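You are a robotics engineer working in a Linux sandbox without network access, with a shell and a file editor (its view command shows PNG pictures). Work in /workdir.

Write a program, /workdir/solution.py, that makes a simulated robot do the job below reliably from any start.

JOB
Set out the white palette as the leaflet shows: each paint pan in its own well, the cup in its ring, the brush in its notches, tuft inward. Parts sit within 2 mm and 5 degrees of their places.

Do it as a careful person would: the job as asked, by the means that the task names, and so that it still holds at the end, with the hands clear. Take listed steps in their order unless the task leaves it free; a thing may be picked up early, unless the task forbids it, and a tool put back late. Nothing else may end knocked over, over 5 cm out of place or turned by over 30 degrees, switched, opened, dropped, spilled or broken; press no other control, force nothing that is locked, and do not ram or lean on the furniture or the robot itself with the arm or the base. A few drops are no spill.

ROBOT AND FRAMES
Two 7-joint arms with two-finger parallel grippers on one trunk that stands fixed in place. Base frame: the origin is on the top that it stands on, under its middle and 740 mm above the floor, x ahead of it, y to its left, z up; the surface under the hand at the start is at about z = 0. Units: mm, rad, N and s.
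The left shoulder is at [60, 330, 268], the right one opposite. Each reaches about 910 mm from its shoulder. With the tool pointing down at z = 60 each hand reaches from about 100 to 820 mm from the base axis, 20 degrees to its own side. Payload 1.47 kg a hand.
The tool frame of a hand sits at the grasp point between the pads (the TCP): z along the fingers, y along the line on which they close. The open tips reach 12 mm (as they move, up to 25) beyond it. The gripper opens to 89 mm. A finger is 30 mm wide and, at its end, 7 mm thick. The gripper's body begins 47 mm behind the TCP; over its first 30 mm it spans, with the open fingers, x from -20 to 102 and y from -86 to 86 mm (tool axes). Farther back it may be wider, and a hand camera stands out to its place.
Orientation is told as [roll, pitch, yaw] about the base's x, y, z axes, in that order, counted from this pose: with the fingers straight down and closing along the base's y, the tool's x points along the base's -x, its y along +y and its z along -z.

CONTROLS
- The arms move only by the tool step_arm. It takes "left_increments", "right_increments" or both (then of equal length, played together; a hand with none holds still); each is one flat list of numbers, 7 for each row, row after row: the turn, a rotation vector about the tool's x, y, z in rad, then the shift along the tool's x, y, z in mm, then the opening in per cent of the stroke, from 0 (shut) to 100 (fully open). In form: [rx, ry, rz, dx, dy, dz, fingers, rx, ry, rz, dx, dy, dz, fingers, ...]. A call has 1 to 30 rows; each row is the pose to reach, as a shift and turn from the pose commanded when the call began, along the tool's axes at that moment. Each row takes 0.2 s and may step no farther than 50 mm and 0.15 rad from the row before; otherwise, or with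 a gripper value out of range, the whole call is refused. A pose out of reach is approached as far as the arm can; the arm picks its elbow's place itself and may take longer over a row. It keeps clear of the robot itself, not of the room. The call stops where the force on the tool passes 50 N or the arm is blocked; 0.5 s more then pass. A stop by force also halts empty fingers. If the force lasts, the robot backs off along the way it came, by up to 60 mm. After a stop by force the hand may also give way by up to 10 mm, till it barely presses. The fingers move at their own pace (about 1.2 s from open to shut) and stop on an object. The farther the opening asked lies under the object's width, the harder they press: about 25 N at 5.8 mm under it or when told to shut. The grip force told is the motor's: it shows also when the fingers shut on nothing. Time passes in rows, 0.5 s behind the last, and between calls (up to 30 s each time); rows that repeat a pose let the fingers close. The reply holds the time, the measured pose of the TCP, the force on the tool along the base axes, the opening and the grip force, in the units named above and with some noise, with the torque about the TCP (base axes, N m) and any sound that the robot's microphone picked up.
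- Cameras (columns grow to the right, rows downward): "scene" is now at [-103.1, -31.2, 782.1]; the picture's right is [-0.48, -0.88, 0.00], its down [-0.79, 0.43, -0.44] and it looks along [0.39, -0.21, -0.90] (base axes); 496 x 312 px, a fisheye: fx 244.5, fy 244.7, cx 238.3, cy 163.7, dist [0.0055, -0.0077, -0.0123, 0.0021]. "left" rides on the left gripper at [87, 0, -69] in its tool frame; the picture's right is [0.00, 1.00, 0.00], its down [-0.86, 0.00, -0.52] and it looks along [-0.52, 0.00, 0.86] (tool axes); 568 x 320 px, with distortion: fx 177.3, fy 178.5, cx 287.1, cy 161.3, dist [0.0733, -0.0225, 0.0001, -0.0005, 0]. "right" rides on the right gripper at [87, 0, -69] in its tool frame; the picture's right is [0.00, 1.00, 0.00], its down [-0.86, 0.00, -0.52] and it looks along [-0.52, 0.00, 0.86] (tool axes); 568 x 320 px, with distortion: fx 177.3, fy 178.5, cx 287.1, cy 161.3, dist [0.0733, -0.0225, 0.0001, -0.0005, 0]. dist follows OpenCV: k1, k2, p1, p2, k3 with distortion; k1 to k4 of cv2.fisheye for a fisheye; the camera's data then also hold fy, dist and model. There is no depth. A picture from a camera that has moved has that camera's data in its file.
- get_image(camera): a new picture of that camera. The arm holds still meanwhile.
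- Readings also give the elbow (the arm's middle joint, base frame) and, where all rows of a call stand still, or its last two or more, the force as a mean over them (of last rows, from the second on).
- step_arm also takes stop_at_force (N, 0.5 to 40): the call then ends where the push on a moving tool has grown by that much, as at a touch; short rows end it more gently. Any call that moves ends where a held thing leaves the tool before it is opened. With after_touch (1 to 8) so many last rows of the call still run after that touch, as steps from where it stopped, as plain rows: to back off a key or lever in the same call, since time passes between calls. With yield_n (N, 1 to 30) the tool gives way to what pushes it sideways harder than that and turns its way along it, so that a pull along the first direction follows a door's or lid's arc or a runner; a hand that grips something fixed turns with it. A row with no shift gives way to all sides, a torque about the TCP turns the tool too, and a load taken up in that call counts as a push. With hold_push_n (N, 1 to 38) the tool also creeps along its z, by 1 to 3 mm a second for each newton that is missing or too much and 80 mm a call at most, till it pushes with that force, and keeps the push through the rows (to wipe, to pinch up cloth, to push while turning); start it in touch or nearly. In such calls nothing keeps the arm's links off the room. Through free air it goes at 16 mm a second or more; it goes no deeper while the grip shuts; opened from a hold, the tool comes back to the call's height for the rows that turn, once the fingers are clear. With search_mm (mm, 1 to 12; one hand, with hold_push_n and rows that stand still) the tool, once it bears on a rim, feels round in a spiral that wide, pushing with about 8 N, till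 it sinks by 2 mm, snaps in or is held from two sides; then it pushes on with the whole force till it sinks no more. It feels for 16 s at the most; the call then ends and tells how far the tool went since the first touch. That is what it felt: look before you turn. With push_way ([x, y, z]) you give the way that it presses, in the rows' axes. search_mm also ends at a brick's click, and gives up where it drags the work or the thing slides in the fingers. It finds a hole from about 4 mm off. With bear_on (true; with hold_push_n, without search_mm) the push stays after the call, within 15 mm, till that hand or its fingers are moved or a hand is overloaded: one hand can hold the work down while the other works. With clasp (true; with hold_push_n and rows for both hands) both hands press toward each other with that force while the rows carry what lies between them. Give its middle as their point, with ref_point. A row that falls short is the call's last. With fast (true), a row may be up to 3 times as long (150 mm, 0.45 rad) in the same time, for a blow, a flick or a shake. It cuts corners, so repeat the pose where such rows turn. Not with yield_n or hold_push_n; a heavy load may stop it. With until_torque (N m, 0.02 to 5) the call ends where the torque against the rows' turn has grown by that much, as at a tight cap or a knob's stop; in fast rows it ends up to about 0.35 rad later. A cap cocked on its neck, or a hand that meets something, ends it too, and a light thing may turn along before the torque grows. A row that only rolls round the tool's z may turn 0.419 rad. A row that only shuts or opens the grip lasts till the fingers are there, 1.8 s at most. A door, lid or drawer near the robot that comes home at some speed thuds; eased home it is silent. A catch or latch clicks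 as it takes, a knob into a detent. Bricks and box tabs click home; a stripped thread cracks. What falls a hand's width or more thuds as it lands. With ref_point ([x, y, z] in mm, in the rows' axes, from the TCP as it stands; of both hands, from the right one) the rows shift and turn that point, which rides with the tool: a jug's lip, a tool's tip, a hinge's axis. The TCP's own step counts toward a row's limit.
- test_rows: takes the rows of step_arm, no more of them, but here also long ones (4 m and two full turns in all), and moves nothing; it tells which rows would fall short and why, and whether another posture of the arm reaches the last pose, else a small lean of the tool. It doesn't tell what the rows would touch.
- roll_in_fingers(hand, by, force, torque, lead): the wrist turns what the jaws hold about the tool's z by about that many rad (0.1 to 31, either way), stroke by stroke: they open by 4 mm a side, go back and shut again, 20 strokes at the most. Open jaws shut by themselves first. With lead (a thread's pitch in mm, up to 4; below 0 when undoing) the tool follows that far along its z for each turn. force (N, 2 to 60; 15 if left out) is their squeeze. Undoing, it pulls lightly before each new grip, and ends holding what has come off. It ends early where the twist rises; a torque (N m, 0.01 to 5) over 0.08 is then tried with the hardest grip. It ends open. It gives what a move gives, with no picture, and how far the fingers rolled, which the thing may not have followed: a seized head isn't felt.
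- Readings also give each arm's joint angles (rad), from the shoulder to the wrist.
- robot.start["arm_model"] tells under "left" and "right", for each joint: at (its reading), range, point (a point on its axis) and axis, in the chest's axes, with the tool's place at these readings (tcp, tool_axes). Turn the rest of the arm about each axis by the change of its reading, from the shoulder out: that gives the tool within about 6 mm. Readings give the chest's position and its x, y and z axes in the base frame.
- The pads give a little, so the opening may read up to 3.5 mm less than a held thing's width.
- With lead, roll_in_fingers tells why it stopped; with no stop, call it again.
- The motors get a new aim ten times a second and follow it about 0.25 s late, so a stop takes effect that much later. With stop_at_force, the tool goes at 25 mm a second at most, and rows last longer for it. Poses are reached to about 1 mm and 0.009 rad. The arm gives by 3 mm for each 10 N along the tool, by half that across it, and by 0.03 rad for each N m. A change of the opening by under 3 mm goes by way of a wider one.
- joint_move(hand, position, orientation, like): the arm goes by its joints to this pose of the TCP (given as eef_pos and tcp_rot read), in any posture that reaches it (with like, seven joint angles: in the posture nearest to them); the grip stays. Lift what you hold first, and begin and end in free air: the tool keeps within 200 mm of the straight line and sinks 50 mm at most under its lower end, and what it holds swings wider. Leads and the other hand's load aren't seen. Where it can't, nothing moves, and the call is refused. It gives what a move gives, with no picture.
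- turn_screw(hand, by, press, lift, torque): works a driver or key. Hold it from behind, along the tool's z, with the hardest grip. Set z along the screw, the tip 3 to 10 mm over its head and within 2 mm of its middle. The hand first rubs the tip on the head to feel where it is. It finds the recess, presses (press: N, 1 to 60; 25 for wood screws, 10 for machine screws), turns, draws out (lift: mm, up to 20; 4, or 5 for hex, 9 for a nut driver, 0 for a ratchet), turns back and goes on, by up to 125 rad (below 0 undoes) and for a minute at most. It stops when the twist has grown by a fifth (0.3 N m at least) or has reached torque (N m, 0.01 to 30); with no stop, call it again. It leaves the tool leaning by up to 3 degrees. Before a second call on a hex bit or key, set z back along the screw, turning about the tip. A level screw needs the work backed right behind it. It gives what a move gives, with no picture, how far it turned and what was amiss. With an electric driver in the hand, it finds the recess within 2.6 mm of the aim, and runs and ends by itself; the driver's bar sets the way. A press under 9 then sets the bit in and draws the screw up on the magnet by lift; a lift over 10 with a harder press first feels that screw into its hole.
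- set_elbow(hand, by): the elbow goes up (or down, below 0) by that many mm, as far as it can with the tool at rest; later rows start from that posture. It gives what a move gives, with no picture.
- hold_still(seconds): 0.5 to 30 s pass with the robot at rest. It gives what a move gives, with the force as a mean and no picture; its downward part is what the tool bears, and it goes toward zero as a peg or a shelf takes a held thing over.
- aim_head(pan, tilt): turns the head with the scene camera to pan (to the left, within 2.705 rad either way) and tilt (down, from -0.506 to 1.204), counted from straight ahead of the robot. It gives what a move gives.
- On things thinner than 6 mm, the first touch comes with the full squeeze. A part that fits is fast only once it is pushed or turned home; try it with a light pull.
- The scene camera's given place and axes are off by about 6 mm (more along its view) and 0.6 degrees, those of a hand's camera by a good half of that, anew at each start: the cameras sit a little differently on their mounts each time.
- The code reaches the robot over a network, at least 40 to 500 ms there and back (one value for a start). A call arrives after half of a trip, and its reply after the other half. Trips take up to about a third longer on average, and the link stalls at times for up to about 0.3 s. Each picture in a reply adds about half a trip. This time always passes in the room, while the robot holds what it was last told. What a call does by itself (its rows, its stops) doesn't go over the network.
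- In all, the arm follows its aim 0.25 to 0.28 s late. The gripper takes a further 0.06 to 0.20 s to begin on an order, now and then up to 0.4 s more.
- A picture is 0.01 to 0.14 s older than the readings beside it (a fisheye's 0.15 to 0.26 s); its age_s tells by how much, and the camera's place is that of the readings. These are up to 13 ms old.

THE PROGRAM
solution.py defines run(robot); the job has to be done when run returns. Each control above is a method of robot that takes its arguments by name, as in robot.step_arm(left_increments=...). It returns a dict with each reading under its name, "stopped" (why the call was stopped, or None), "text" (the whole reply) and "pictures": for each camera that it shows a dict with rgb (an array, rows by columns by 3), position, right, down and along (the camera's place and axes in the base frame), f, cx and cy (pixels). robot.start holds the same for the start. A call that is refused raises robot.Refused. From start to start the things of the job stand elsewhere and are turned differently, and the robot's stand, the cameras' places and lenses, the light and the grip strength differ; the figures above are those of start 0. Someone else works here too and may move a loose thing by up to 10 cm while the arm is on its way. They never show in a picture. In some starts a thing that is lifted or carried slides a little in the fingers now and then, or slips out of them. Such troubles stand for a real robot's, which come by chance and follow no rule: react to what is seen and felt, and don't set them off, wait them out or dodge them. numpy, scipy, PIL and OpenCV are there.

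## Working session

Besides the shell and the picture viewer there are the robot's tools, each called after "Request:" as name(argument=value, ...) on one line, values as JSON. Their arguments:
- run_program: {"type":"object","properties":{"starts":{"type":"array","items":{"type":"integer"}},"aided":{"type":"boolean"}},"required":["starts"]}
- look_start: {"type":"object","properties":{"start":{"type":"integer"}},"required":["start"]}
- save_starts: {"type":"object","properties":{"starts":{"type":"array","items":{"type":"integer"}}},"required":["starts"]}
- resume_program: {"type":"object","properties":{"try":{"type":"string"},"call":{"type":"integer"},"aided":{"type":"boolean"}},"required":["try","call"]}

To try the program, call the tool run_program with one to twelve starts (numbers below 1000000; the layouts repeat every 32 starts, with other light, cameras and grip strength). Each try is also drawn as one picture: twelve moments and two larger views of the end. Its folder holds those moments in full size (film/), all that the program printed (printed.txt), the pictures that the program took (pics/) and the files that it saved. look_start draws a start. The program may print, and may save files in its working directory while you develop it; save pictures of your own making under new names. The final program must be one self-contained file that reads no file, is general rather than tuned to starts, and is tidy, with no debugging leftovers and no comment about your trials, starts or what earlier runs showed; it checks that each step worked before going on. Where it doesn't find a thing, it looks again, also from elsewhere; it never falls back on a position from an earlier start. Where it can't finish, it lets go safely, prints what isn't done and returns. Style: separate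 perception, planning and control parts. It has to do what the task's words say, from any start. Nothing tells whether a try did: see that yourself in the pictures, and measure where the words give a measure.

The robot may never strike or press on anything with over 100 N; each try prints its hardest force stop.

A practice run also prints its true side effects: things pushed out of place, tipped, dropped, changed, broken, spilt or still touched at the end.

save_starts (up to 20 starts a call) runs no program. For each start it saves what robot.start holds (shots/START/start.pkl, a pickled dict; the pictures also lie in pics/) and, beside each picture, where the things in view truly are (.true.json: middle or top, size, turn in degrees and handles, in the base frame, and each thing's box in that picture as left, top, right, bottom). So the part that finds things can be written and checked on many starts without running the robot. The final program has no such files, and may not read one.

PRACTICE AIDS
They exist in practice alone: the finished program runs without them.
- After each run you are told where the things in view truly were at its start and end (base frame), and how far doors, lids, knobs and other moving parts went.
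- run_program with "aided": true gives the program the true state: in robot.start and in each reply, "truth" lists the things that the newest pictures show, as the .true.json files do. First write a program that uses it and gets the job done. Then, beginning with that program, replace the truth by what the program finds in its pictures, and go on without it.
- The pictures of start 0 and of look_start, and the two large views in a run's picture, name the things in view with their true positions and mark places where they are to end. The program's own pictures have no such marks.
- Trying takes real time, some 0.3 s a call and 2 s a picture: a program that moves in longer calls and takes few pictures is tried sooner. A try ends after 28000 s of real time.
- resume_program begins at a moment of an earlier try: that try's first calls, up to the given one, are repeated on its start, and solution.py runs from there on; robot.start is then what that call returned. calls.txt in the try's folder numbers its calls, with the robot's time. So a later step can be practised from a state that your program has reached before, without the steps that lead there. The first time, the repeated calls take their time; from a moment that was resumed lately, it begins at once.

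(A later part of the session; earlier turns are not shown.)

Request:
run_program(starts=[21,22,23,24,25,26,27,28,29,30])

```text
start 21: the program ran to its end; ended at 955 s after 518 calls; force stops 0; side effects: none; picture: runs/052_start21/film.png
truly, at the start (base frame, mm): watercolour palette middle [179.0, 115.0, 15.0], turned -93.0 degrees; orange paint pan middle [322.0, 288.0, 6.0], turned 162.0 degrees; red paint pan middle [428.0, -265.0, 6.0], turned 71.0 degrees; purple paint pan middle [324.0, 56.0, 6.0], turned 106.0 degrees; blue paint pan middle [116.0, -201.0, 6.0], turned -114.0 degrees; teal paint pan middle [199.0, -153.0, 6.0], turned -90.0 degrees; green paint pan middle [170.0, -109.0, 6.0], turned -63.0 degrees; beige paint pan middle [308.0, 390.0, 6.0], turned -133.0 degrees; brown paint pan middle [318.0, 181.0, 6.0], turned -133.0 degrees; grey paint pan middle [393.0, 103.0, 6.0], turned -132.0 degrees; black paint pan middle [406.0, -180.0, 6.0], turned -130.0 degrees; small water cup middle [224.0, 413.0, 17.0], turned -81.0 degrees; watercolour brush middle [313.0, -64.0, 15.0], turned -21.0 degrees; palette leaflet middle [544.0, 93.0, 133.0], turned -89.0 degrees; brush rest middle [307.0, -77.0, 9.0], turned -111.0 degrees; easel mast middle [360.0, -380.0, 6.0], turned 0.0 degrees
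truly, at the end (base frame, mm): watercolour palette middle [179.0, 115.0, 15.0], turned -93.0 degrees; yellow paint pan middle [184.0, 227.0, 18.0], turned 87.0 degrees; orange paint pan middle [183.0, 193.0, 18.0], turned -93.0 degrees; red paint pan middle [181.0, 161.0, 18.0], turned -93.0 degrees; pink paint pan middle [180.0, 127.0, 18.0], turned 87.0 degrees; purple paint pan middle [178.0, 94.0, 18.0], turned 87.0 degrees; blue paint pan middle [177.0, 62.0, 18.0], turned 87.0 degrees; teal paint pan middle [135.0, 229.0, 18.0], turned -92.0 degrees; green paint pan middle [133.0, 196.0, 18.0], turned -93.0 degrees; beige paint pan middle [131.0, 164.0, 18.0], turned 87.0 degrees; brown paint pan middle [130.0, 130.0, 18.0], turned -92.0 degrees; grey paint pan middle [128.0, 98.0, 18.0], turned -93.0 degrees; black paint pan middle [127.0, 64.0, 18.0], turned -93.0 degrees; small water cup middle [148.0, 14.0, 33.0], turned -23.0 degrees; watercolour brush middle [232.0, 155.0, 28.0], turned 177.0 degrees; easel mast middle [360.0, -380.0, 6.0], turned 0.0 degrees
green: the fingers did not close on it
green: the arm did not get through
The palette is set out.

start 22: the program ran to its end; ended at 674 s after 420 calls; force stops 0; side effects: none; picture: runs/052_start22/film.png
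truly, at the start (base frame, mm): watercolour palette middle [215.0, 7.0, 15.0], turned 86.0 degrees; orange paint pan middle [268.0, 288.0, 6.0], turned 86.0 degrees; red paint pan middle [537.0, -295.0, 6.0], turned 8.0 degrees; pink paint pan middle [385.0, 82.0, 6.0], turned 149.0 degrees; purple paint pan middle [232.0, -238.0, 6.0], turned 27.0 degrees; blue paint pan middle [246.0, -346.0, 6.0], turned 74.0 degrees; teal paint pan middle [397.0, -17.0, 6.0], turned -154.0 degrees; green paint pan middle [344.0, -207.0, 6.0], turned -67.0 degrees; beige paint pan middle [377.0, 208.0, 6.0], turned -162.0 degrees; brown paint pan middle [277.0, 207.0, 6.0], turned -167.0 degrees; grey paint pan middle [397.0, 312.0, 6.0], turned -126.0 degrees; black paint pan middle [410.0, -285.0, 6.0], turned -92.0 degrees; small water cup middle [61.0, 145.0, 17.0], turned 56.0 degrees; watercolour brush middle [480.0, -183.0, 15.0], turned -22.0 degrees; palette leaflet middle [547.0, 129.0, 133.0], turned -86.0 degrees; brush rest middle [474.0, -197.0, 9.0], turned -112.0 degrees
truly, at the end (base frame, mm): watercolour palette middle [215.0, 7.0, 15.0], turned 86.0 degrees; yellow paint pan middle [207.0, -105.0, 18.0], turned -94.0 degrees; orange paint pan middle [210.0, -72.0, 18.0], turned 86.0 degrees; red paint pan middle [211.0, -39.0, 18.0], turned 86.0 degrees; pink paint pan middle [213.0, -6.0, 18.0], turned 86.0 degrees; purple paint pan middle [215.0, 27.0, 18.0], turned 87.0 degrees; blue paint pan middle [218.0, 60.0, 18.0], turned 87.0 degrees; teal paint pan middle [257.0, -108.0, 18.0], turned -93.0 degrees; green paint pan middle [259.0, -75.0, 18.0], turned -93.0 degrees; beige paint pan middle [261.0, -43.0, 18.0], turned 86.0 degrees; brown paint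 pan middle [264.0, -10.0, 18.0], turned 86.0 degrees; grey paint pan middle [265.0, 24.0, 18.0], turned 87.0 degrees; black paint pan middle [267.0, 56.0, 18.0], turned -94.0 degrees; small water cup middle [249.0, 108.0, 33.0], turned 112.0 degrees; watercolour brush middle [160.0, -32.0, 28.0], turned -4.0 degrees; easel mast middle [360.0, -430.0, 6.0], turned 0.0 degrees
grey: it left the fingers
The palette is set out.

start 23: the program ran to its end; ended at 953 s after 554 calls; force stops 0; side effects: none; picture: runs/052_start23/film.png
truly, at the start (base frame, mm): watercolour palette middle [252.0, -117.0, 15.0], turned 23.0 degrees; yellow paint pan middle [150.0, 284.0, 6.0], turned 47.0 degrees; orange paint pan middle [527.0, 218.0, 6.0], turned 54.0 degrees; red paint pan middle [414.0, -361.0, 6.0], turned 60.0 degrees; pink paint pan middle [110.0, 177.0, 6.0], turned 138.0 degrees; purple paint pan middle [505.0, -430.0, 6.0], turned -36.0 degrees; blue paint pan middle [245.0, -478.0, 6.0], turned 102.0 degrees; teal paint pan middle [56.0, -197.0, 6.0], turned -169.0 degrees; green paint pan middle [290.0, -326.0, 6.0], turned -67.0 degrees; beige paint pan middle [262.0, 188.0, 6.0], turned -108.0 degrees; brown paint pan middle [374.0, 170.0, 6.0], turned 23.0 degrees; grey paint pan middle [477.0, 164.0, 6.0], turned -169.0 degrees; black paint pan middle [241.0, -398.0, 6.0], turned -76.0 degrees; small water cup middle [306.0, 103.0, 17.0], turned -179.0 degrees; watercolour brush middle [356.0, -351.0, 15.0], turned 10.0 degrees; palette leaflet middle [576.0, -94.0, 133.0], turned -92.0 degrees
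truly, at the end (base frame, mm): watercolour palette middle [242.0, -206.0, 15.0], turned 27.0 degrees; yellow paint pan middle [142.0, -256.0, 18.0], turned -154.0 degrees; orange paint pan middle [172.0, -241.0, 18.0], turned 27.0 degrees; red paint pan middle [201.0, -227.0, 18.0], turned -153.0 degrees; pink paint pan middle [231.0, -211.0, 18.0], turned -153.0 degrees; purple paint pan middle [260.0, -197.0, 18.0], turned 27.0 degrees; blue paint pan middle [290.0, -183.0, 18.0], turned 27.0 degrees; teal paint pan middle [165.0, -301.0, 18.0], turned -153.0 degrees; green paint pan middle [195.0, -286.0, 18.0], turned -153.0 degrees; beige paint pan middle [224.0, -272.0, 18.0], turned -153.0 degrees; brown paint pan middle [253.0, -256.0, 18.0], turned 27.0 degrees; grey paint pan middle [282.0, -242.0, 18.0], turned -153.0 degrees; black paint pan middle [312.0, -226.0, 18.0], turned -153.0 degrees; small water cup middle [347.0, -183.0, 33.0], turned 147.0 degrees; watercolour brush middle [180.0, -178.0, 28.0], turned -63.0 degrees; brush rest middle [358.0, -365.0, 9.0], turned -80.0 degrees
The palette is set out.

start 24: the program ran to its end; ended at 829 s after 446 calls; force stops 0; side effects: none; picture: runs/052_start24/film.png
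truly, at the start (base frame, mm): watercolour palette middle [223.0, 132.0, 15.0], turned -6.0 degrees; yellow paint pan middle [457.0, 425.0, 6.0], turned -33.0 degrees; red paint pan middle [215.0, -77.0, 6.0], turned -93.0 degrees; pink paint pan middle [280.0, 490.0, 6.0], turned 146.0 degrees; purple paint pan middle [302.0, -25.0, 6.0], turned -33.0 degrees; blue paint pan middle [329.0, -223.0, 6.0], turned -91.0 degrees; teal paint pan middle [378.0, -215.0, 6.0], turned -150.0 degrees; green paint pan middle [221.0, -35.0, 6.0], turned -85.0 degrees; beige paint pan middle [176.0, 313.0, 6.0], turned -55.0 degrees; brown paint pan middle [224.0, 489.0, 6.0], turned -54.0 degrees; grey paint pan middle [262.0, 407.0, 6.0], turned 127.0 degrees; black paint pan middle [440.0, -107.0, 6.0], turned -62.0 degrees; small water cup middle [356.0, 393.0, 17.0], turned 140.0 degrees; watercolour brush middle [355.0, -68.0, 15.0], turned 9.0 degrees; palette leaflet middle [551.0, 159.0, 133.0], turned -90.0 degrees; brush rest middle [357.0, -82.0, 9.0], turned -81.0 degrees
truly, at the end (base frame, mm): watercolour palette middle [223.0, 132.0, 15.0], turned -6.0 degrees; yellow paint pan middle [111.0, 143.0, 18.0], turned 174.0 degrees; orange paint pan middle [144.0, 139.0, 18.0], turned 174.0 degrees; red paint pan middle [177.0, 136.0, 18.0], turned -6.0 degrees; pink paint pan middle [209.0, 133.0, 18.0], turned -6.0 degrees; purple paint pan middle [243.0, 130.0, 18.0], turned -6.0 degrees; blue paint pan middle [275.0, 126.0, 18.0], turned -6.0 degrees; teal paint pan middle [106.0, 93.0, 18.0], turned 174.0 degrees; green paint pan middle [139.0, 89.0, 18.0], turned -6.0 degrees; beige paint pan middle [172.0, 86.0, 18.0], turned -6.0 degrees; brown paint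 pan middle [205.0, 83.0, 18.0], turned 174.0 degrees; grey paint pan middle [237.0, 80.0, 18.0], turned -6.0 degrees; black paint pan middle [270.0, 77.0, 18.0], turned -6.0 degrees; small water cup middle [322.0, 94.0, 33.0], turned 74.0 degrees; watercolour brush middle [186.0, 187.0, 28.0], turned -96.0 degrees; easel leg middle [354.0, -335.0, 6.0], turned 3.0 degrees
The palette is set out.

start 25: the program ran to its end; ended at 963 s after 542 calls; force stops 0; side effects: none; picture: runs/052_start25/film.png
truly, at the start (base frame, mm): watercolour palette middle [226.0, 76.0, 15.0], turned -90.0 degrees; yellow paint pan middle [179.0, 323.0, 6.0], turned -37.0 degrees; orange paint pan middle [410.0, 213.0, 6.0], turned 2.0 degrees; red paint pan middle [90.0, -142.0, 6.0], turned -26.0 degrees; pink paint pan middle [233.0, 353.0, 6.0], turned -92.0 degrees; purple paint pan middle [101.0, -217.0, 6.0], turned -147.0 degrees; blue paint pan middle [361.0, 3.0, 6.0], turned 70.0 degrees; teal paint pan middle [450.0, -303.0, 6.0], turned 91.0 degrees; green paint pan middle [262.0, -187.0, 6.0], turned -63.0 degrees; beige paint pan middle [419.0, 310.0, 6.0], turned 176.0 degrees; brown paint pan middle [292.0, 248.0, 6.0], turned -78.0 degrees; grey paint pan middle [316.0, 369.0, 6.0], turned -115.0 degrees; black paint pan middle [210.0, -316.0, 6.0], turned -83.0 degrees; small water cup middle [429.0, 383.0, 17.0], turned 132.0 degrees; watercolour brush middle [328.0, -140.0, 15.0], turned 3.0 degrees; palette leaflet middle [506.0, -52.0, 133.0], turned -92.0 degrees
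truly, at the end (base frame, mm): watercolour palette middle [226.0, 76.0, 15.0], turned -90.0 degrees; yellow paint pan middle [225.0, 188.0, 18.0], turned 90.0 degrees; orange paint pan middle [225.0, 155.0, 18.0], turned -90.0 degrees; red paint pan middle [226.0, 123.0, 18.0], turned -90.0 degrees; pink paint pan middle [226.0, 89.0, 18.0], turned -90.0 degrees; purple paint pan middle [226.0, 56.0, 18.0], turned 91.0 degrees; blue paint pan middle [226.0, 23.0, 18.0], turned 90.0 degrees; teal paint pan middle [175.0, 188.0, 18.0], turned 90.0 degrees; green paint pan middle [175.0, 155.0, 18.0], turned 90.0 degrees; beige paint pan middle [176.0, 122.0, 18.0], turned -90.0 degrees; brown paint pan middle [176.0, 89.0, 18.0], turned -90.0 degrees; grey paint pan middle [176.0, 57.0, 18.0], turned -90.0 degrees; black paint pan middle [176.0, 24.0, 18.0], turned -90.0 degrees; small water cup middle [199.0, -26.0, 33.0], turned 41.0 degrees; watercolour brush middle [278.0, 120.0, 28.0], turned -180.0 degrees; easel mast middle [310.0, -430.0, 6.0], turned 0.0 degrees
yellow: the palette could not be made out
The palette is set out.

start 26: the program ran to its end; ended at 947 s after 480 calls; force stops 0; side effects: none; picture: runs/052_start26/film.png
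truly, at the start (base frame, mm): watercolour palette middle [319.0, 100.0, 15.0], turned -100.0 degrees; yellow paint pan middle [242.0, 317.0, 6.0], turned -20.0 degrees; orange paint pan middle [171.0, 29.0, 6.0], turned -31.0 degrees; red paint pan middle [168.0, -64.0, 6.0], turned 79.0 degrees; pink paint pan middle [133.0, 92.0, 6.0], turned 129.0 degrees; purple paint pan middle [246.0, -331.0, 6.0], turned 77.0 degrees; blue paint pan middle [89.0, -184.0, 6.0], turned -29.0 degrees; teal paint pan middle [434.0, -145.0, 6.0], turned 67.0 degrees; green paint pan middle [325.0, -144.0, 6.0], turned -59.0 degrees; beige paint pan middle [499.0, 385.0, 6.0], turned 48.0 degrees; brown paint pan middle [392.0, 498.0, 6.0], turned -64.0 degrees; grey paint pan middle [168.0, 296.0, 6.0], turned 3.0 degrees; black paint pan middle [238.0, -221.0, 6.0], turned -130.0 degrees; small water cup middle [154.0, 216.0, 17.0], turned 13.0 degrees; watercolour brush middle [380.0, -146.0, 15.0], turned -7.0 degrees; palette leaflet middle [551.0, 123.0, 133.0], turned -84.0 degrees
truly, at the end (base frame, mm): watercolour palette middle [319.0, 100.0, 15.0], turned -100.0 degrees; yellow paint pan middle [339.0, 210.0, 18.0], turned -100.0 degrees; orange paint pan middle [332.0, 178.0, 18.0], turned 80.0 degrees; red paint pan middle [326.0, 145.0, 18.0], turned 81.0 degrees; pink paint pan middle [321.0, 114.0, 18.0], turned 80.0 degrees; purple paint pan middle [315.0, 81.0, 18.0], turned 80.0 degrees; blue paint pan middle [310.0, 48.0, 18.0], turned -100.0 degrees; teal paint pan middle [288.0, 220.0, 18.0], turned 80.0 degrees; green paint pan middle [283.0, 187.0, 18.0], turned -100.0 degrees; beige paint pan middle [277.0, 154.0, 18.0], turned 80.0 degrees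; brown paint pan middle [272.0, 122.0, 18.0], turned -100.0 degrees; grey paint pan middle [266.0, 89.0, 18.0], turned -100.0 degrees; black paint pan middle [261.0, 56.0, 18.0], turned -100.0 degrees; small water cup middle [274.0, 3.0, 33.0], turned -26.0 degrees; watercolour brush middle [377.0, 134.0, 28.0], turned 170.0 degrees; easel mast middle [360.0, -380.0, 6.0], turned 0.0 degrees
yellow: the fingers did not close on it
yellow: it left the fingers
green: it left the fingers
black: it left the fingers
The palette is set out.

start 27: the program ran to its end; ended at 777 s after 453 calls; force stops 0; side effects: none; picture: runs/052_start27/film.png
truly, at the start (base frame, mm): watercolour palette middle [244.0, 80.0, 15.0], turned 135.0 degrees; yellow paint pan middle [173.0, 265.0, 6.0], turned -166.0 degrees; orange paint pan middle [60.0, 233.0, 6.0], turned 71.0 degrees; red paint pan middle [245.0, -204.0, 6.0], turned -92.0 degrees; pink paint pan middle [186.0, 351.0, 6.0], turned 45.0 degrees; purple paint pan middle [460.0, -206.0, 6.0], turned -152.0 degrees; blue paint pan middle [401.0, -301.0, 6.0], turned 91.0 degrees; teal paint pan middle [184.0, -343.0, 6.0], turned 75.0 degrees; green paint pan middle [287.0, -135.0, 6.0], turned -47.0 degrees; beige paint pan middle [279.0, 434.0, 6.0], turned -148.0 degrees; brown paint pan middle [340.0, 269.0, 6.0], turned 18.0 degrees; grey paint pan middle [346.0, 370.0, 6.0], turned -11.0 degrees; black paint pan middle [296.0, -249.0, 6.0], turned -98.0 degrees; small water cup middle [278.0, 316.0, 17.0], turned -75.0 degrees; watercolour brush middle [432.0, -58.0, 15.0], turned 0.0 degrees; palette leaflet middle [576.0, 101.0, 133.0], turned -89.0 degrees
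truly, at the end (base frame, mm): watercolour palette middle [244.0, 80.0, 15.0], turned 135.0 degrees; yellow paint pan middle [322.0, 0.0, 18.0], turned 134.0 degrees; orange paint pan middle [299.0, 24.0, 18.0], turned 134.0 degrees; red paint pan middle [276.0, 47.0, 18.0], turned -46.0 degrees; pink paint pan middle [252.0, 71.0, 18.0], turned -45.0 degrees; purple paint pan middle [229.0, 94.0, 18.0], turned -45.0 degrees; blue paint pan middle [207.0, 118.0, 18.0], turned 134.0 degrees; teal paint pan middle [359.0, 35.0, 18.0], turned 135.0 degrees; green paint pan middle [335.0, 58.0, 18.0], turned -45.0 degrees; beige paint pan middle [312.0, 82.0, 18.0], turned 134.0 degrees; brown paint pan middle [289.0, 105.0, 18.0], turned -45.0 degrees; grey paint pan middle [265.0, 130.0, 18.0], turned -46.0 degrees; black paint pan middle [242.0, 153.0, 18.0], turned -46.0 degrees; small water cup middle [191.0, 172.0, 33.0], turned -65.0 degrees; watercolour brush middle [237.0, 14.0, 28.0], turned 44.0 degrees; easel mast middle [360.0, -380.0, 6.0], turned 0.0 degrees
purple: the hand did not get there
beige: it left the fingers
The palette is set out.

start 28: the program ran to its end; ended at 683 s after 395 calls; force stops 0; side effects: none; picture: runs/052_start28/film.png
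truly, at the start (base frame, mm): watercolour palette middle [196.0, 535.0, 15.0], turned -172.0 degrees; yellow paint pan middle [119.0, 922.0, 6.0], turned -44.0 degrees; orange paint pan middle [339.0, 762.0, 6.0], turned 89.0 degrees; red paint pan middle [170.0, 181.0, 6.0], turned 148.0 degrees; pink paint pan middle [409.0, 749.0, 6.0], turned -21.0 degrees; purple paint pan middle [545.0, 286.0, 6.0], turned 142.0 degrees; blue paint pan middle [181.0, 409.0, 6.0], turned -50.0 degrees; teal paint pan middle [257.0, 334.0, 6.0], turned 136.0 degrees; green paint pan middle [289.0, 402.0, 6.0], turned -93.0 degrees; beige paint pan middle [19.0, 705.0, 6.0], turned 64.0 degrees; grey paint pan middle [246.0, 715.0, 6.0], turned -32.0 degrees; black paint pan middle [348.0, 290.0, 6.0], turned -108.0 degrees; small water cup middle [381.0, 905.0, 17.0], turned 170.0 degrees; watercolour brush middle [418.0, 371.0, 15.0], turned -5.0 degrees; easel leg middle [354.0, 65.0, 6.0], turned 3.0 degrees; easel leg middle [354.0, 10.0, 6.0], turned 3.0 degrees
truly, at the end (base frame, mm): watercolour palette middle [196.0, 535.0, 15.0], turned -172.0 degrees; yellow paint pan middle [307.0, 550.0, 18.0], turned -172.0 degrees; orange paint pan middle [274.0, 546.0, 18.0], turned 8.0 degrees; red paint pan middle [242.0, 542.0, 18.0], turned -173.0 degrees; pink paint pan middle [209.0, 537.0, 18.0], turned 8.0 degrees; purple paint pan middle [176.0, 532.0, 18.0], turned 8.0 degrees; blue paint pan middle [144.0, 528.0, 18.0], turned 8.0 degrees; teal paint pan middle [300.0, 601.0, 18.0], turned -172.0 degrees; green paint pan middle [267.0, 595.0, 18.0], turned 8.0 degrees; beige paint pan middle [234.0, 591.0, 18.0], turned 8.0 degrees; brown paint pan middle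 [202.0, 586.0, 18.0], turned -172.0 degrees; grey paint pan middle [169.0, 581.0, 18.0], turned 8.0 degrees; black paint pan middle [137.0, 577.0, 18.0], turned 8.0 degrees; small water cup middle [91.0, 547.0, 33.0], turned 88.0 degrees; watercolour brush middle [246.0, 489.0, 28.0], turned 98.0 degrees; easel leaflet middle [549.0, -250.0, 133.0], turned -90.0 degrees
The palette is set out.

start 29: the program ran to its end; ended at 753 s after 438 calls; force stops 0; side effects: none; picture: runs/052_start29/film.png
truly, at the start (base frame, mm): watercolour palette middle [295.0, 80.0, 15.0], turned -90.0 degrees; yellow paint pan middle [234.0, 336.0, 6.0], turned 72.0 degrees; orange paint pan middle [312.0, 473.0, 6.0], turned -104.0 degrees; red paint pan middle [138.0, -64.0, 6.0], turned -14.0 degrees; pink paint pan middle [409.0, 81.0, 6.0], turned 161.0 degrees; purple paint pan middle [141.0, 19.0, 6.0], turned -154.0 degrees; blue paint pan middle [355.0, -149.0, 6.0], turned 156.0 degrees; teal paint pan middle [294.0, -313.0, 6.0], turned 129.0 degrees; green paint pan middle [140.0, -111.0, 6.0], turned -72.0 degrees; beige paint pan middle [298.0, 307.0, 6.0], turned -170.0 degrees; brown paint pan middle [293.0, 384.0, 6.0], turned -54.0 degrees; black paint pan middle [196.0, -258.0, 6.0], turned -60.0 degrees; small water cup middle [165.0, 146.0, 17.0], turned -161.0 degrees; watercolour brush middle [416.0, -175.0, 15.0], turned 2.0 degrees; palette leaflet middle [553.0, 162.0, 133.0], turned -95.0 degrees; brush rest middle [416.0, -190.0, 9.0], turned -88.0 degrees
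truly, at the end (base frame, mm): watercolour palette middle [295.0, 80.0, 15.0], turned -90.0 degrees; yellow paint pan middle [295.0, 192.0, 18.0], turned 90.0 degrees; orange paint pan middle [294.0, 160.0, 18.0], turned 90.0 degrees; red paint pan middle [294.0, 126.0, 18.0], turned -90.0 degrees; pink paint pan middle [295.0, 94.0, 18.0], turned 90.0 degrees; purple paint pan middle [295.0, 61.0, 18.0], turned -90.0 degrees; blue paint pan middle [295.0, 28.0, 18.0], turned 90.0 degrees; teal paint pan middle [245.0, 193.0, 18.0], turned -90.0 degrees; green paint pan middle [245.0, 159.0, 18.0], turned -90.0 degrees; beige paint pan middle [245.0, 126.0, 18.0], turned -90.0 degrees; brown paint pan middle [245.0, 93.0, 18.0], turned -90.0 degrees; grey paint pan middle [245.0, 61.0, 18.0], turned -90.0 degrees; black paint pan middle [244.0, 28.0, 18.0], turned -90.0 degrees; small water cup middle [267.0, -23.0, 33.0], turned 169.0 degrees; watercolour brush middle [347.0, 123.0, 28.0], turned 180.0 degrees; easel mast middle [360.0, -380.0, 6.0], turned 0.0 degrees
The palette is set out.

start 30: the program ran to its end; ended at 851 s after 492 calls; force stops 0; side effects: none; picture: runs/052_start30/film.png
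truly, at the start (base frame, mm): watercolour palette middle [240.0, -90.0, 15.0], turned -174.0 degrees; yellow paint pan middle [100.0, 171.0, 6.0], turned 62.0 degrees; orange paint pan middle [280.0, 298.0, 6.0], turned 64.0 degrees; red paint pan middle [109.0, -231.0, 6.0], turned 19.0 degrees; pink paint pan middle [114.0, 60.0, 6.0], turned -149.0 degrees; purple paint pan middle [496.0, -335.0, 6.0], turned 94.0 degrees; blue paint pan middle [235.0, -327.0, 6.0], turned -173.0 degrees; teal paint pan middle [395.0, -336.0, 6.0], turned -169.0 degrees; green paint pan middle [186.0, -291.0, 6.0], turned -78.0 degrees; beige paint pan middle [185.0, 232.0, 6.0], turned -44.0 degrees; brown paint pan middle [244.0, 214.0, 6.0], turned 17.0 degrees; grey paint pan middle [316.0, 127.0, 6.0], turned 33.0 degrees; black paint pan middle [252.0, -423.0, 6.0], turned -77.0 degrees; small water cup middle [188.0, 339.0, 17.0], turned -119.0 degrees; watercolour brush middle [339.0, -279.0, 15.0], turned 2.0 degrees; palette leaflet middle [546.0, -55.0, 133.0], turned -80.0 degrees
truly, at the end (base frame, mm): watercolour palette middle [240.0, -90.0, 15.0], turned -174.0 degrees; yellow paint pan middle [352.0, -78.0, 18.0], turned 6.0 degrees; orange paint pan middle [318.0, -82.0, 18.0], turned 6.0 degrees; red paint pan middle [285.0, -85.0, 18.0], turned -174.0 degrees; pink paint pan middle [253.0, -88.0, 18.0], turned -174.0 degrees; purple paint pan middle [220.0, -92.0, 18.0], turned -174.0 degrees; blue paint pan middle [187.0, -95.0, 18.0], turned -174.0 degrees; teal paint pan middle [346.0, -29.0, 18.0], turned -174.0 degrees; green paint pan middle [313.0, -32.0, 18.0], turned -174.0 degrees; beige paint pan middle [281.0, -36.0, 18.0], turned 6.0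 degrees; brown paint pan middle [248.0, -39.0, 18.0], turned 6.0 degrees; grey paint pan middle [215.0, -42.0, 18.0], turned 6.0 degrees; black paint pan middle [182.0, -46.0, 18.0], turned 6.0 degrees; small water cup middle [135.0, -74.0, 33.0], turned -53.0 degrees; watercolour brush middle [288.0, -137.0, 28.0], turned 96.0 degrees; brush rest middle [339.0, -294.0, 9.0], turned -88.0 degrees
beige: it left the fingers
The palette is set out.
```

```bash
cd /workdir && cmp solution.py final_v2.py && echo same && cat meas.py && cat ends.txt | head -40 && ls runs | tail -20
```

```text
same
"""Errors in the palette's frame from the rounded true end positions (pasted in ends.txt)."""
from lib import *
import re
for line in open('ends.txt'):
    if not line.strip(): continue
    s,line=line.split(':',1);v=[list(map(float,x.split())) for x in line.split(';')]
    pal,parts=v[0],np.array(v[1:]);P=np.array([p[:2,3] for p in PLACES.values()])
    def res(x): 
        loc=carry(inv(pose(x[0],x[1],0,x[2])),np.c_[parts[:,:2],np.zeros(14)])[:,:2]-P
        return loc
    x=optimize.least_squares(lambda x:np.r_[res(x)[:12].ravel()/.45,(x-pal)/.29],pal).x
    e=res(x);print(s,'pal',x,'pans max %.1f'%norm(e[:12],axis=1).max(),'cup',e[12],'%.1f'%norm(e[12]),'brush',e[13],'%.1f'%norm(e[13]))
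16:301 10 -86;294 122;296 89;298 56;300 23;302 -11;305 -43;244 118;246 85;248 53;250 20;252 -14;254 -46;280 -94;351 56
17:263 -32 -90;263 80;263 47;263 14;263 -19;264 -52;264 -85;213 80;213 47;213 14;213 -20;214 -52;213 -86;237 -135;314 10
18:310 78 -90;309 189;309 156;310 124;310 90;310 57;309 25;260 190;259 157;259 123;260 91;260 57;259 25;284 -26;362 120
19:312 -27 -92;316 85;315 52;314 18;312 -15;311 -48;309 -80;267 86;265 54;263 20;262 -13;261 -46;260 -78;282 -129;366 13
20:295 280 -90;295 392;295 359;294 326;294 293;295 260;295 227;245 392;245 359;245 326;245 293;245 260;245 227;267 177;346 323
051_start100
051_start101
051_start103
051_start107
051_start111
051_start114
051_start115
051_start130
051_start142
051_start97
052_start21
052_start22
052_start23
052_start24
052_start25
052_start26
052_start27
052_start28
052_start29
052_start30
```

```bash
cd /workdir && cat >> ends.txt <<'EOF'
21:179 115 -93;184 227;183 193;181 161;180 127;178 94;177 62;135 229;133 196;131 164;130 130;128 98;127 64;148 14;232 155
22:215 7 86;207 -105;210 -72;211 -39;213 -6;215 27;218 60;257 -108;259 -75;261 -43;264 -10;265 24;267 56;249 108;160 -32
23:242 -206 27;142 -256;172 -241;201 -227;231 -211;260 -197;290 -183;165 -301;195 -286;224 -272;253 -256;282 -242;312 -226;347 -183;180 -178
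24:223 132 -6;111 143;144 139;177 136;209 133;243 130;275 126;106 93;139 89;172 86;205 83;237 80;270 77;322 94;186 187
25:226 76 -90;225 188;225 155;226 123;226 89;226 56;226 23;175 188;175 155;176 122;176 89;176 57;176 24;199 -26;278 120
26:319 100 -100;339 210;332 178;326 145;321 114;315 81;310 48;288 220;283 187;277 154;272 122;266 89;261 56;274 3;377 134
27:244 80 135;322 0;299 24;276 47;252 71;229 94;207 118;359 35;335 58;312 82;289 105;265 130;242 153;191 172;237 14
28:196 535 -172;307 550;274 546;242 542;209 537;176 532;144 528;300 601;267 595;234 591;202 586;169 581;137 577;91 547;246 489
29:295 80 -90;295 192;294 160;294 126;295 94;295 61;295 28;245 193;245 159;245 126;245 93;245 61;244 28;267 -23;347 123
30:240 -90 -174;352 -78;318 -82;285 -85;253 -88;220 -92;187 -95;346 -29;313 -32;281 -36;248 -39;215 -42;182 -46;135 -74;288 -137
EOF
python meas.py; ls runs/052_start23; cat runs/052_start23/printed.txt; grep -n "PLACES\|BRUSH_" solution.py | head -40
```

```text
16 pal [300.94   9.87 -86.3 ] pans max 0.9 cup [-0.7 -0.6] 0.9 brush [0.19 0.93] 0.9
17 pal [263.31 -32.06 -89.77] pans max 0.9 cup [-0.16  0.29] 0.3 brush [ 1.15 -1.14] 1.6
18 pal [309.6   77.6  -89.96] pans max 0.8 cup [0.58 1.33] 1.5 brush [0.63 0.43] 0.8
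19 pal [311.78 -27.45 -92.26] pans max 0.9 cup [-0.36  1.24] 1.3 brush [0.44 0.58] 0.7
20 pal [294.87 280.   -89.99] pans max 0.9 cup [-0.   -0.88] 0.9 brush [ 0.01 -0.86] 0.9
21 pal [179.1  114.78 -92.78] pans max 0.9 cup [-0.83  0.83] 1.2 brush [ 0.26 -1.12] 1.1
22 pal [214.36   6.85  86.26] pans max 0.9 cup [ 0.2  -0.97] 1.0 brush [ 0.69 -0.29] 0.7
23 pal [ 242.27 -205.91   26.78] pans max 1.1 cup [0.82 0.27] 0.9 brush [-0.02  0.97] 1.0
24 pal [222.58 131.62  -5.67] pans max 0.7 cup [-0.35 -0.62] 0.7 brush [ 1.13 -0.51] 1.2
25 pal [225.83  76.3  -89.75] pans max 0.9 cup [-0.82 -0.28] 0.9 brush [-0.47  0.36] 0.6
26 pal [318.81 100.28 -99.82] pans max 1.3 cup [ 0.5  -0.55] 0.7 brush [-0.16 -0.41] 0.4
27 pal [243.78  79.94 134.52] pans max 1.0 cup [-0.35  0.09] 0.4 brush [ 0.74 -0.93] 1.2
28 pal [ 196.05  534.94 -171.92] pans max 0.8 cup [-0.69  0.29] 0.7 brush [0.01 0.51] 0.5
29 pal [294.79  80.48 -90.01] pans max 1.0 cup [ 0.49 -0.78] 0.9 brush [0.48 0.21] 0.5
30 pal [ 239.91  -89.91 -174.11] pans max 0.8 cup [-0.28  0.41] 0.5 brush [-0.01 -0.23] 0.2
calls.txt
film
film.png
pics
printed.txt
solution.py
The palette is set out.
169:PLACES = {name: pose(-112 + 33 * (i % 6), -50 * (i // 6), 12) for i, name in enumerate(PAINTS)}
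170:PLACES.update(cup=pose(103, -27, 16), brush=pose(-43, 52, 28))
171:HOLLOW_FLOORS = [carry(PLACES["cup"], drum(21, 0)), box(*MIXING_WELL[3:], 12, 12, *MIXING_WELL[:2]),
172:                 *[carry(PLACES[name], box(*WELL_SIZE, 0, 0)) for name in PAINTS]]
683:        x, y, z = PLACES[name][:3, 3]
903:        return self.palette @ PLACES[name]
943:        seated = {name: KINDS[name].body(frame @ PLACES[name]) for name in self.seated}
1122:        is_loose = guess is not PLACES[name]
1127:            others = [KINDS[other].body(PLACES[other]) for other in self.seated - {name}]
1133:        others = [Solid(KINDS[other].shape, PLACES[other]) for other in self.seated - {name}]
1140:        kind, place = KINDS[name], PLACES[name]
1152:            frame = turned_like(kind, PLACES[name], fit.pose)
1162:        fit = self.fit_on_palette(name, views, PLACES[name], AT_ANY_HEIGHT)
2252:                scene.unseat(name, raised(PLACES[name], PAN.sink / 2))
2283:        if not (views and scene.is_in_place(name, scene.fit_on_palette(name, views, PLACES[name], spread))):
2284:            scene.judge(name, self.views_around(PLACES[name][:3, 3]))
2296:        for name in PLACES:
2352:                for name in PLACES:
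2355:                if len(scene.seated) == len(PLACES):
2358:        missing = [name for name in PLACES if name not in scene.seated]
```

View /workdir/runs/052_start23/film.png

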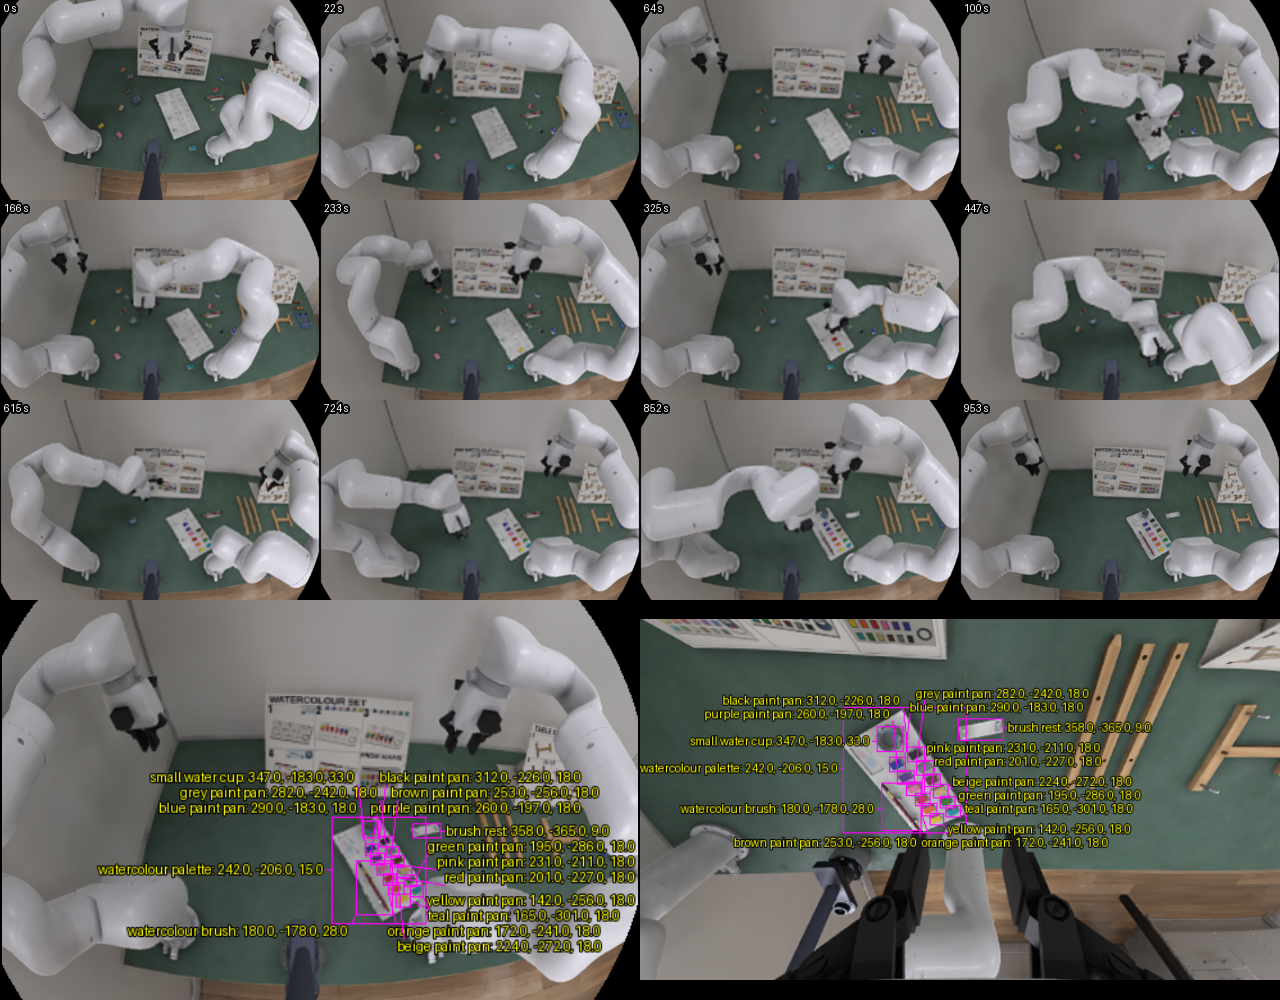

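```bash
cd /workdir && head -40 runs/052_start23/calls.txt | cut -c1-220; ls runs/052_start23/pics | head -40; sed -n 1,60p solution.py; ls; ls shots | head -50
```

```text
1 1.2 s step_arm
2 2.1 s step_arm
3 2.2 s get_image
4 4.7 s joint_move
5 7.0 s joint_move
6 10.4 s joint_move
7 12.0 s aim_head
8 12.2 s get_image
9 14.3 s aim_head
10 14.5 s get_image
11 16.1 s aim_head
12 16.3 s get_image
13 19.2 s joint_move
14 20.6 s joint_move
15 21.8 s joint_move
16 23.1 s joint_move
17 23.4 s test_rows
18 25.6 s step_arm
19 25.8 s get_image
20 27.6 s joint_move
21 27.7 s get_image
22 29.4 s joint_move
23 29.5 s get_image
24 31.1 s joint_move
25 32.4 s joint_move
26 32.5 s get_image
27 35.6 s joint_move
28 35.8 s get_image
29 39.0 s joint_move
30 42.1 s joint_move
31 42.2 s get_image
32 45.9 s joint_move
33 49.0 s joint_move
34 49.2 s get_image
35 53.0 s joint_move
36 53.1 s get_image
37 57.9 s joint_move
38 58.0 s get_image
39 60.6 s joint_move
40 60.8 s get_image
000_left.json
000_left.png
000_right.json
000_right.png
000_scene.json
000_scene.png
003_scene.json
003_scene.png
009_scene.json
009_scene.png
011_scene.json
011_scene.png
013_scene.json
013_scene.png
025_right.json
025_right.png
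028_right.json
028_right.png
030_right.json
030_right.png
033_right.json
033_right.png
036_right.json
036_right.png
040_right.json
040_right.png
044_right.json
044_right.png
046_right.json
046_right.png
049_right.json
049_right.png
051_right.json
051_right.png
056_left.json
056_left.png
062_left.json
062_left.png
065_left.json
065_left.png
"""Sets out the watercolour palette as its leaflet shows.

Lengths are in mm and poses are 4x4 matrices. Joint angles are in rad, other angles in degrees.
"""
import contextlib
import copy
import functools
import itertools
from dataclasses import dataclass, field, replace

import cv2
import numpy as np
from numpy.linalg import inv, norm
from scipy import ndimage, optimize, special
from scipy.sparse.csgraph import dijkstra
from scipy.spatial.distance import cdist
from scipy.spatial.transform import Rotation


# ======================================================================================
# Geometry and the job
# ======================================================================================

def pose(x=0.0, y=0.0, z=0.0, yaw=0.0, pitch=0.0):
    matrix = np.eye(4)
    matrix[:3, :3] = Rotation.from_euler("ZY", [yaw, pitch], degrees=True).as_matrix()
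    matrix[:3, 3] = x, y, z
    return matrix


def twist(shift, turn):
    """The pose made of a shift and a rotation vector in rad."""
    matrix = np.eye(4)
    matrix[:3, :3] = Rotation.from_rotvec(turn).as_matrix()
    matrix[:3, 3] = shift
    return matrix


def carry(frame, points):
    return np.asarray(points, float) @ frame[:3, :3].T + frame[:3, 3]


def carry_each(frames, points):
    """Points moved by each of several frames."""
    return np.asarray(points, float) @ frames[:, :3, :3].transpose(0, 2, 1) + frames[:, None, :3, 3]


def raised(frame, height):
    return pose(z=height) @ frame


def yaw_of(frame):
    return np.degrees(np.arctan2(frame[1, 0], frame[0, 0]))


def tilt_of(frame):
    return np.degrees(np.arccos(np.clip(frame[2, 2], -1, 1)))


def apart(a, b):
__pycache__
ba0.py
ba1.py
ba2.py
base_explore.py
build.sh
cam.py
cases.pkl
cases2.pkl
col0.py
dev_tail.py
dump.py
e1.py
e10.py
e11.py
e12.py
e13.py
e14.py
e15.py
e16.py
e17.py
e2.py
e3.py
e4.py
e5.py
e6.py
e7.py
e8.py
e9.py
ed.py
ends.txt
exp1.py
exp10.py
exp11.py
exp12.py
exp13.py
exp2.py
exp3.py
exp4.py
exp5.py
exp6.py
exp7.py
exp8.py
exp9.py
expbase.py
final_v1.py
final_v2.py
leaf.py
lib.py
logm.py
meas.py
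mont.py
old_explore7.py
pics
rep.py
runs
s1.pkl
s2.pkl
scan1.pkl
shots
solution.py
sph.py
src
src_bak1
src_bak2
src_bak3
src_bak4
src_bak5
src_bak6
src_bak7
start0
t1.py
t10.py
t11.py
t12.py
t13.py
t14.py
t15.py
t16.py
t17.py
t18.py
t19.py
t2.py
t20.py
t21.py
t22.py
t23.py
t24.py
t25.py
t26.py
t27.py
t28.py
t29.py
t3.py
t30.py
t31.py
t32.py
t4.py
t40.py
t41.py
t42.py
t43.py
t44.py
t45.py
t5.py
t50.py
t51.py
t52.py
t53.py
t54.py
t55.py
t56.py
t57.py
t58.py
t59.py
t6.py
t60.py
t61.py
t62.py
t63.py
t64.py
t65.py
t66.py
t67.py
t7.py
t70.py
t71.py
t72.py
t73.py
t74.py
t75.py
t76.py
t77.py
t78.py
t79.py
t8.py
t80.py
t81.py
t9.py
t_det.py
t_pal.py
t_plan.py
t_room.py
tones.pkl
unused.py
v
x0.pkl
0
1
10
11
12
13
14
15
2
3
4
5
6
7
8
9
```

```bash
cd /workdir && for s in 21 22 23 24 25 26 27 28 29 30; do echo "== $s"; cat runs/052_start$s/printed.txt; cmp runs/052_start$s/solution.py solution.py; done; sed -n 140,175p solution.py
```

```text
== 21
green: the fingers did not close on it
green: the arm did not get through
The palette is set out.
== 22
grey: it left the fingers
The palette is set out.
== 23
The palette is set out.
== 24
The palette is set out.
== 25
yellow: the palette could not be made out
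The palette is set out.
== 26
yellow: the fingers did not close on it
yellow: it left the fingers
green: it left the fingers
black: it left the fingers
The palette is set out.
== 27
purple: the hand did not get there
beige: it left the fingers
The palette is set out.
== 28
The palette is set out.
== 29
The palette is set out.
== 30
beige: it left the fingers
The palette is set out.


def lying_drum(radius, *ends):
    return drum(radius, *ends)[:, [2, 0, 1]] + [0, 0, 20]


# A pan on its side or its end has the paint toward +x, and a cup on its side the mouth.
PAN_ON_SIDE = toppled_pan(11, 30, 19, PAN)
PAN_ON_END = toppled_pan(11, 19, 30, PAN, 90)
PAN_UPTURNED = toppled_pan(19, 30, 11, PAN_ON_SIDE)
TOPPLED_PANS = [PAN_UPTURNED, PAN_ON_SIDE, PAN_ON_END]
CUP_ON_SIDE = toppled(lying_drum(20, -17, 17), [lying_drum(17.8, -17), lying_drum(17.8, 17)], 12, CUP)
CUP_UPTURNED = toppled(CUP.shape, [drum(17.8, 34)], 12, CUP_ON_SIDE)

# Colours in a picture that is balanced on the table; the paints stand in the leaflet's order.
TABLE_COLOUR = np.array([82.0, 104.0, 94.0])
WHITE = np.array([215.0, 220.0, 222.0])
PAINTS = {"yellow": (217, 197, 54), "orange": (222, 108, 56), "red": (189, 62, 64),
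          "pink": (220, 122, 168), "purple": (114, 76, 168), "blue": (64, 80, 176),
          "teal": (63, 164, 179), "green": (80, 147, 83), "beige": (200, 172, 126),
          "brown": (97, 65, 55), "grey": (130, 137, 148), "black": (58, 59, 62)}

# The palette's frame lies under its middle, with x toward the ring and y toward the notches.
PLATE_LENGTH, PLATE_WIDTH, PLATE_TOP = 270.0, 150.0, 16.0
WELL_SIZE, PAINT_SIZE = (20.3, 31.3), (16.6, 27.6)
MIXING_WELL = (90.0, 50.0, PLATE_TOP, 68.4, 34.4)
PALETTE_BODY = [box(PLATE_LENGTH, PLATE_WIDTH, 0, PLATE_TOP),
                box(8, 22, 0, 30, -90, 52), box(8, 22, 0, 30, -20, 52),
                drum(25, 0, 21) + [103, -27, 0]]
PLACES = {name: pose(-112 + 33 * (i % 6), -50 * (i // 6), 12) for i, name in enumerate(PAINTS)}
PLACES.update(cup=pose(103, -27, 16), brush=pose(-43, 52, 28))
HOLLOW_FLOORS = [carry(PLACES["cup"], drum(21, 0)), box(*MIXING_WELL[3:], 12, 12, *MIXING_WELL[:2]),
                 *[carry(PLACES[name], box(*WELL_SIZE, 0, 0)) for name in PAINTS]]
# The brush starts on a rest, given here in the brush's frame.
REST_HEIGHT = 15.0
REST_BODY = box(92, 29, -REST_HEIGHT, 2.5, x=-14.5)
```

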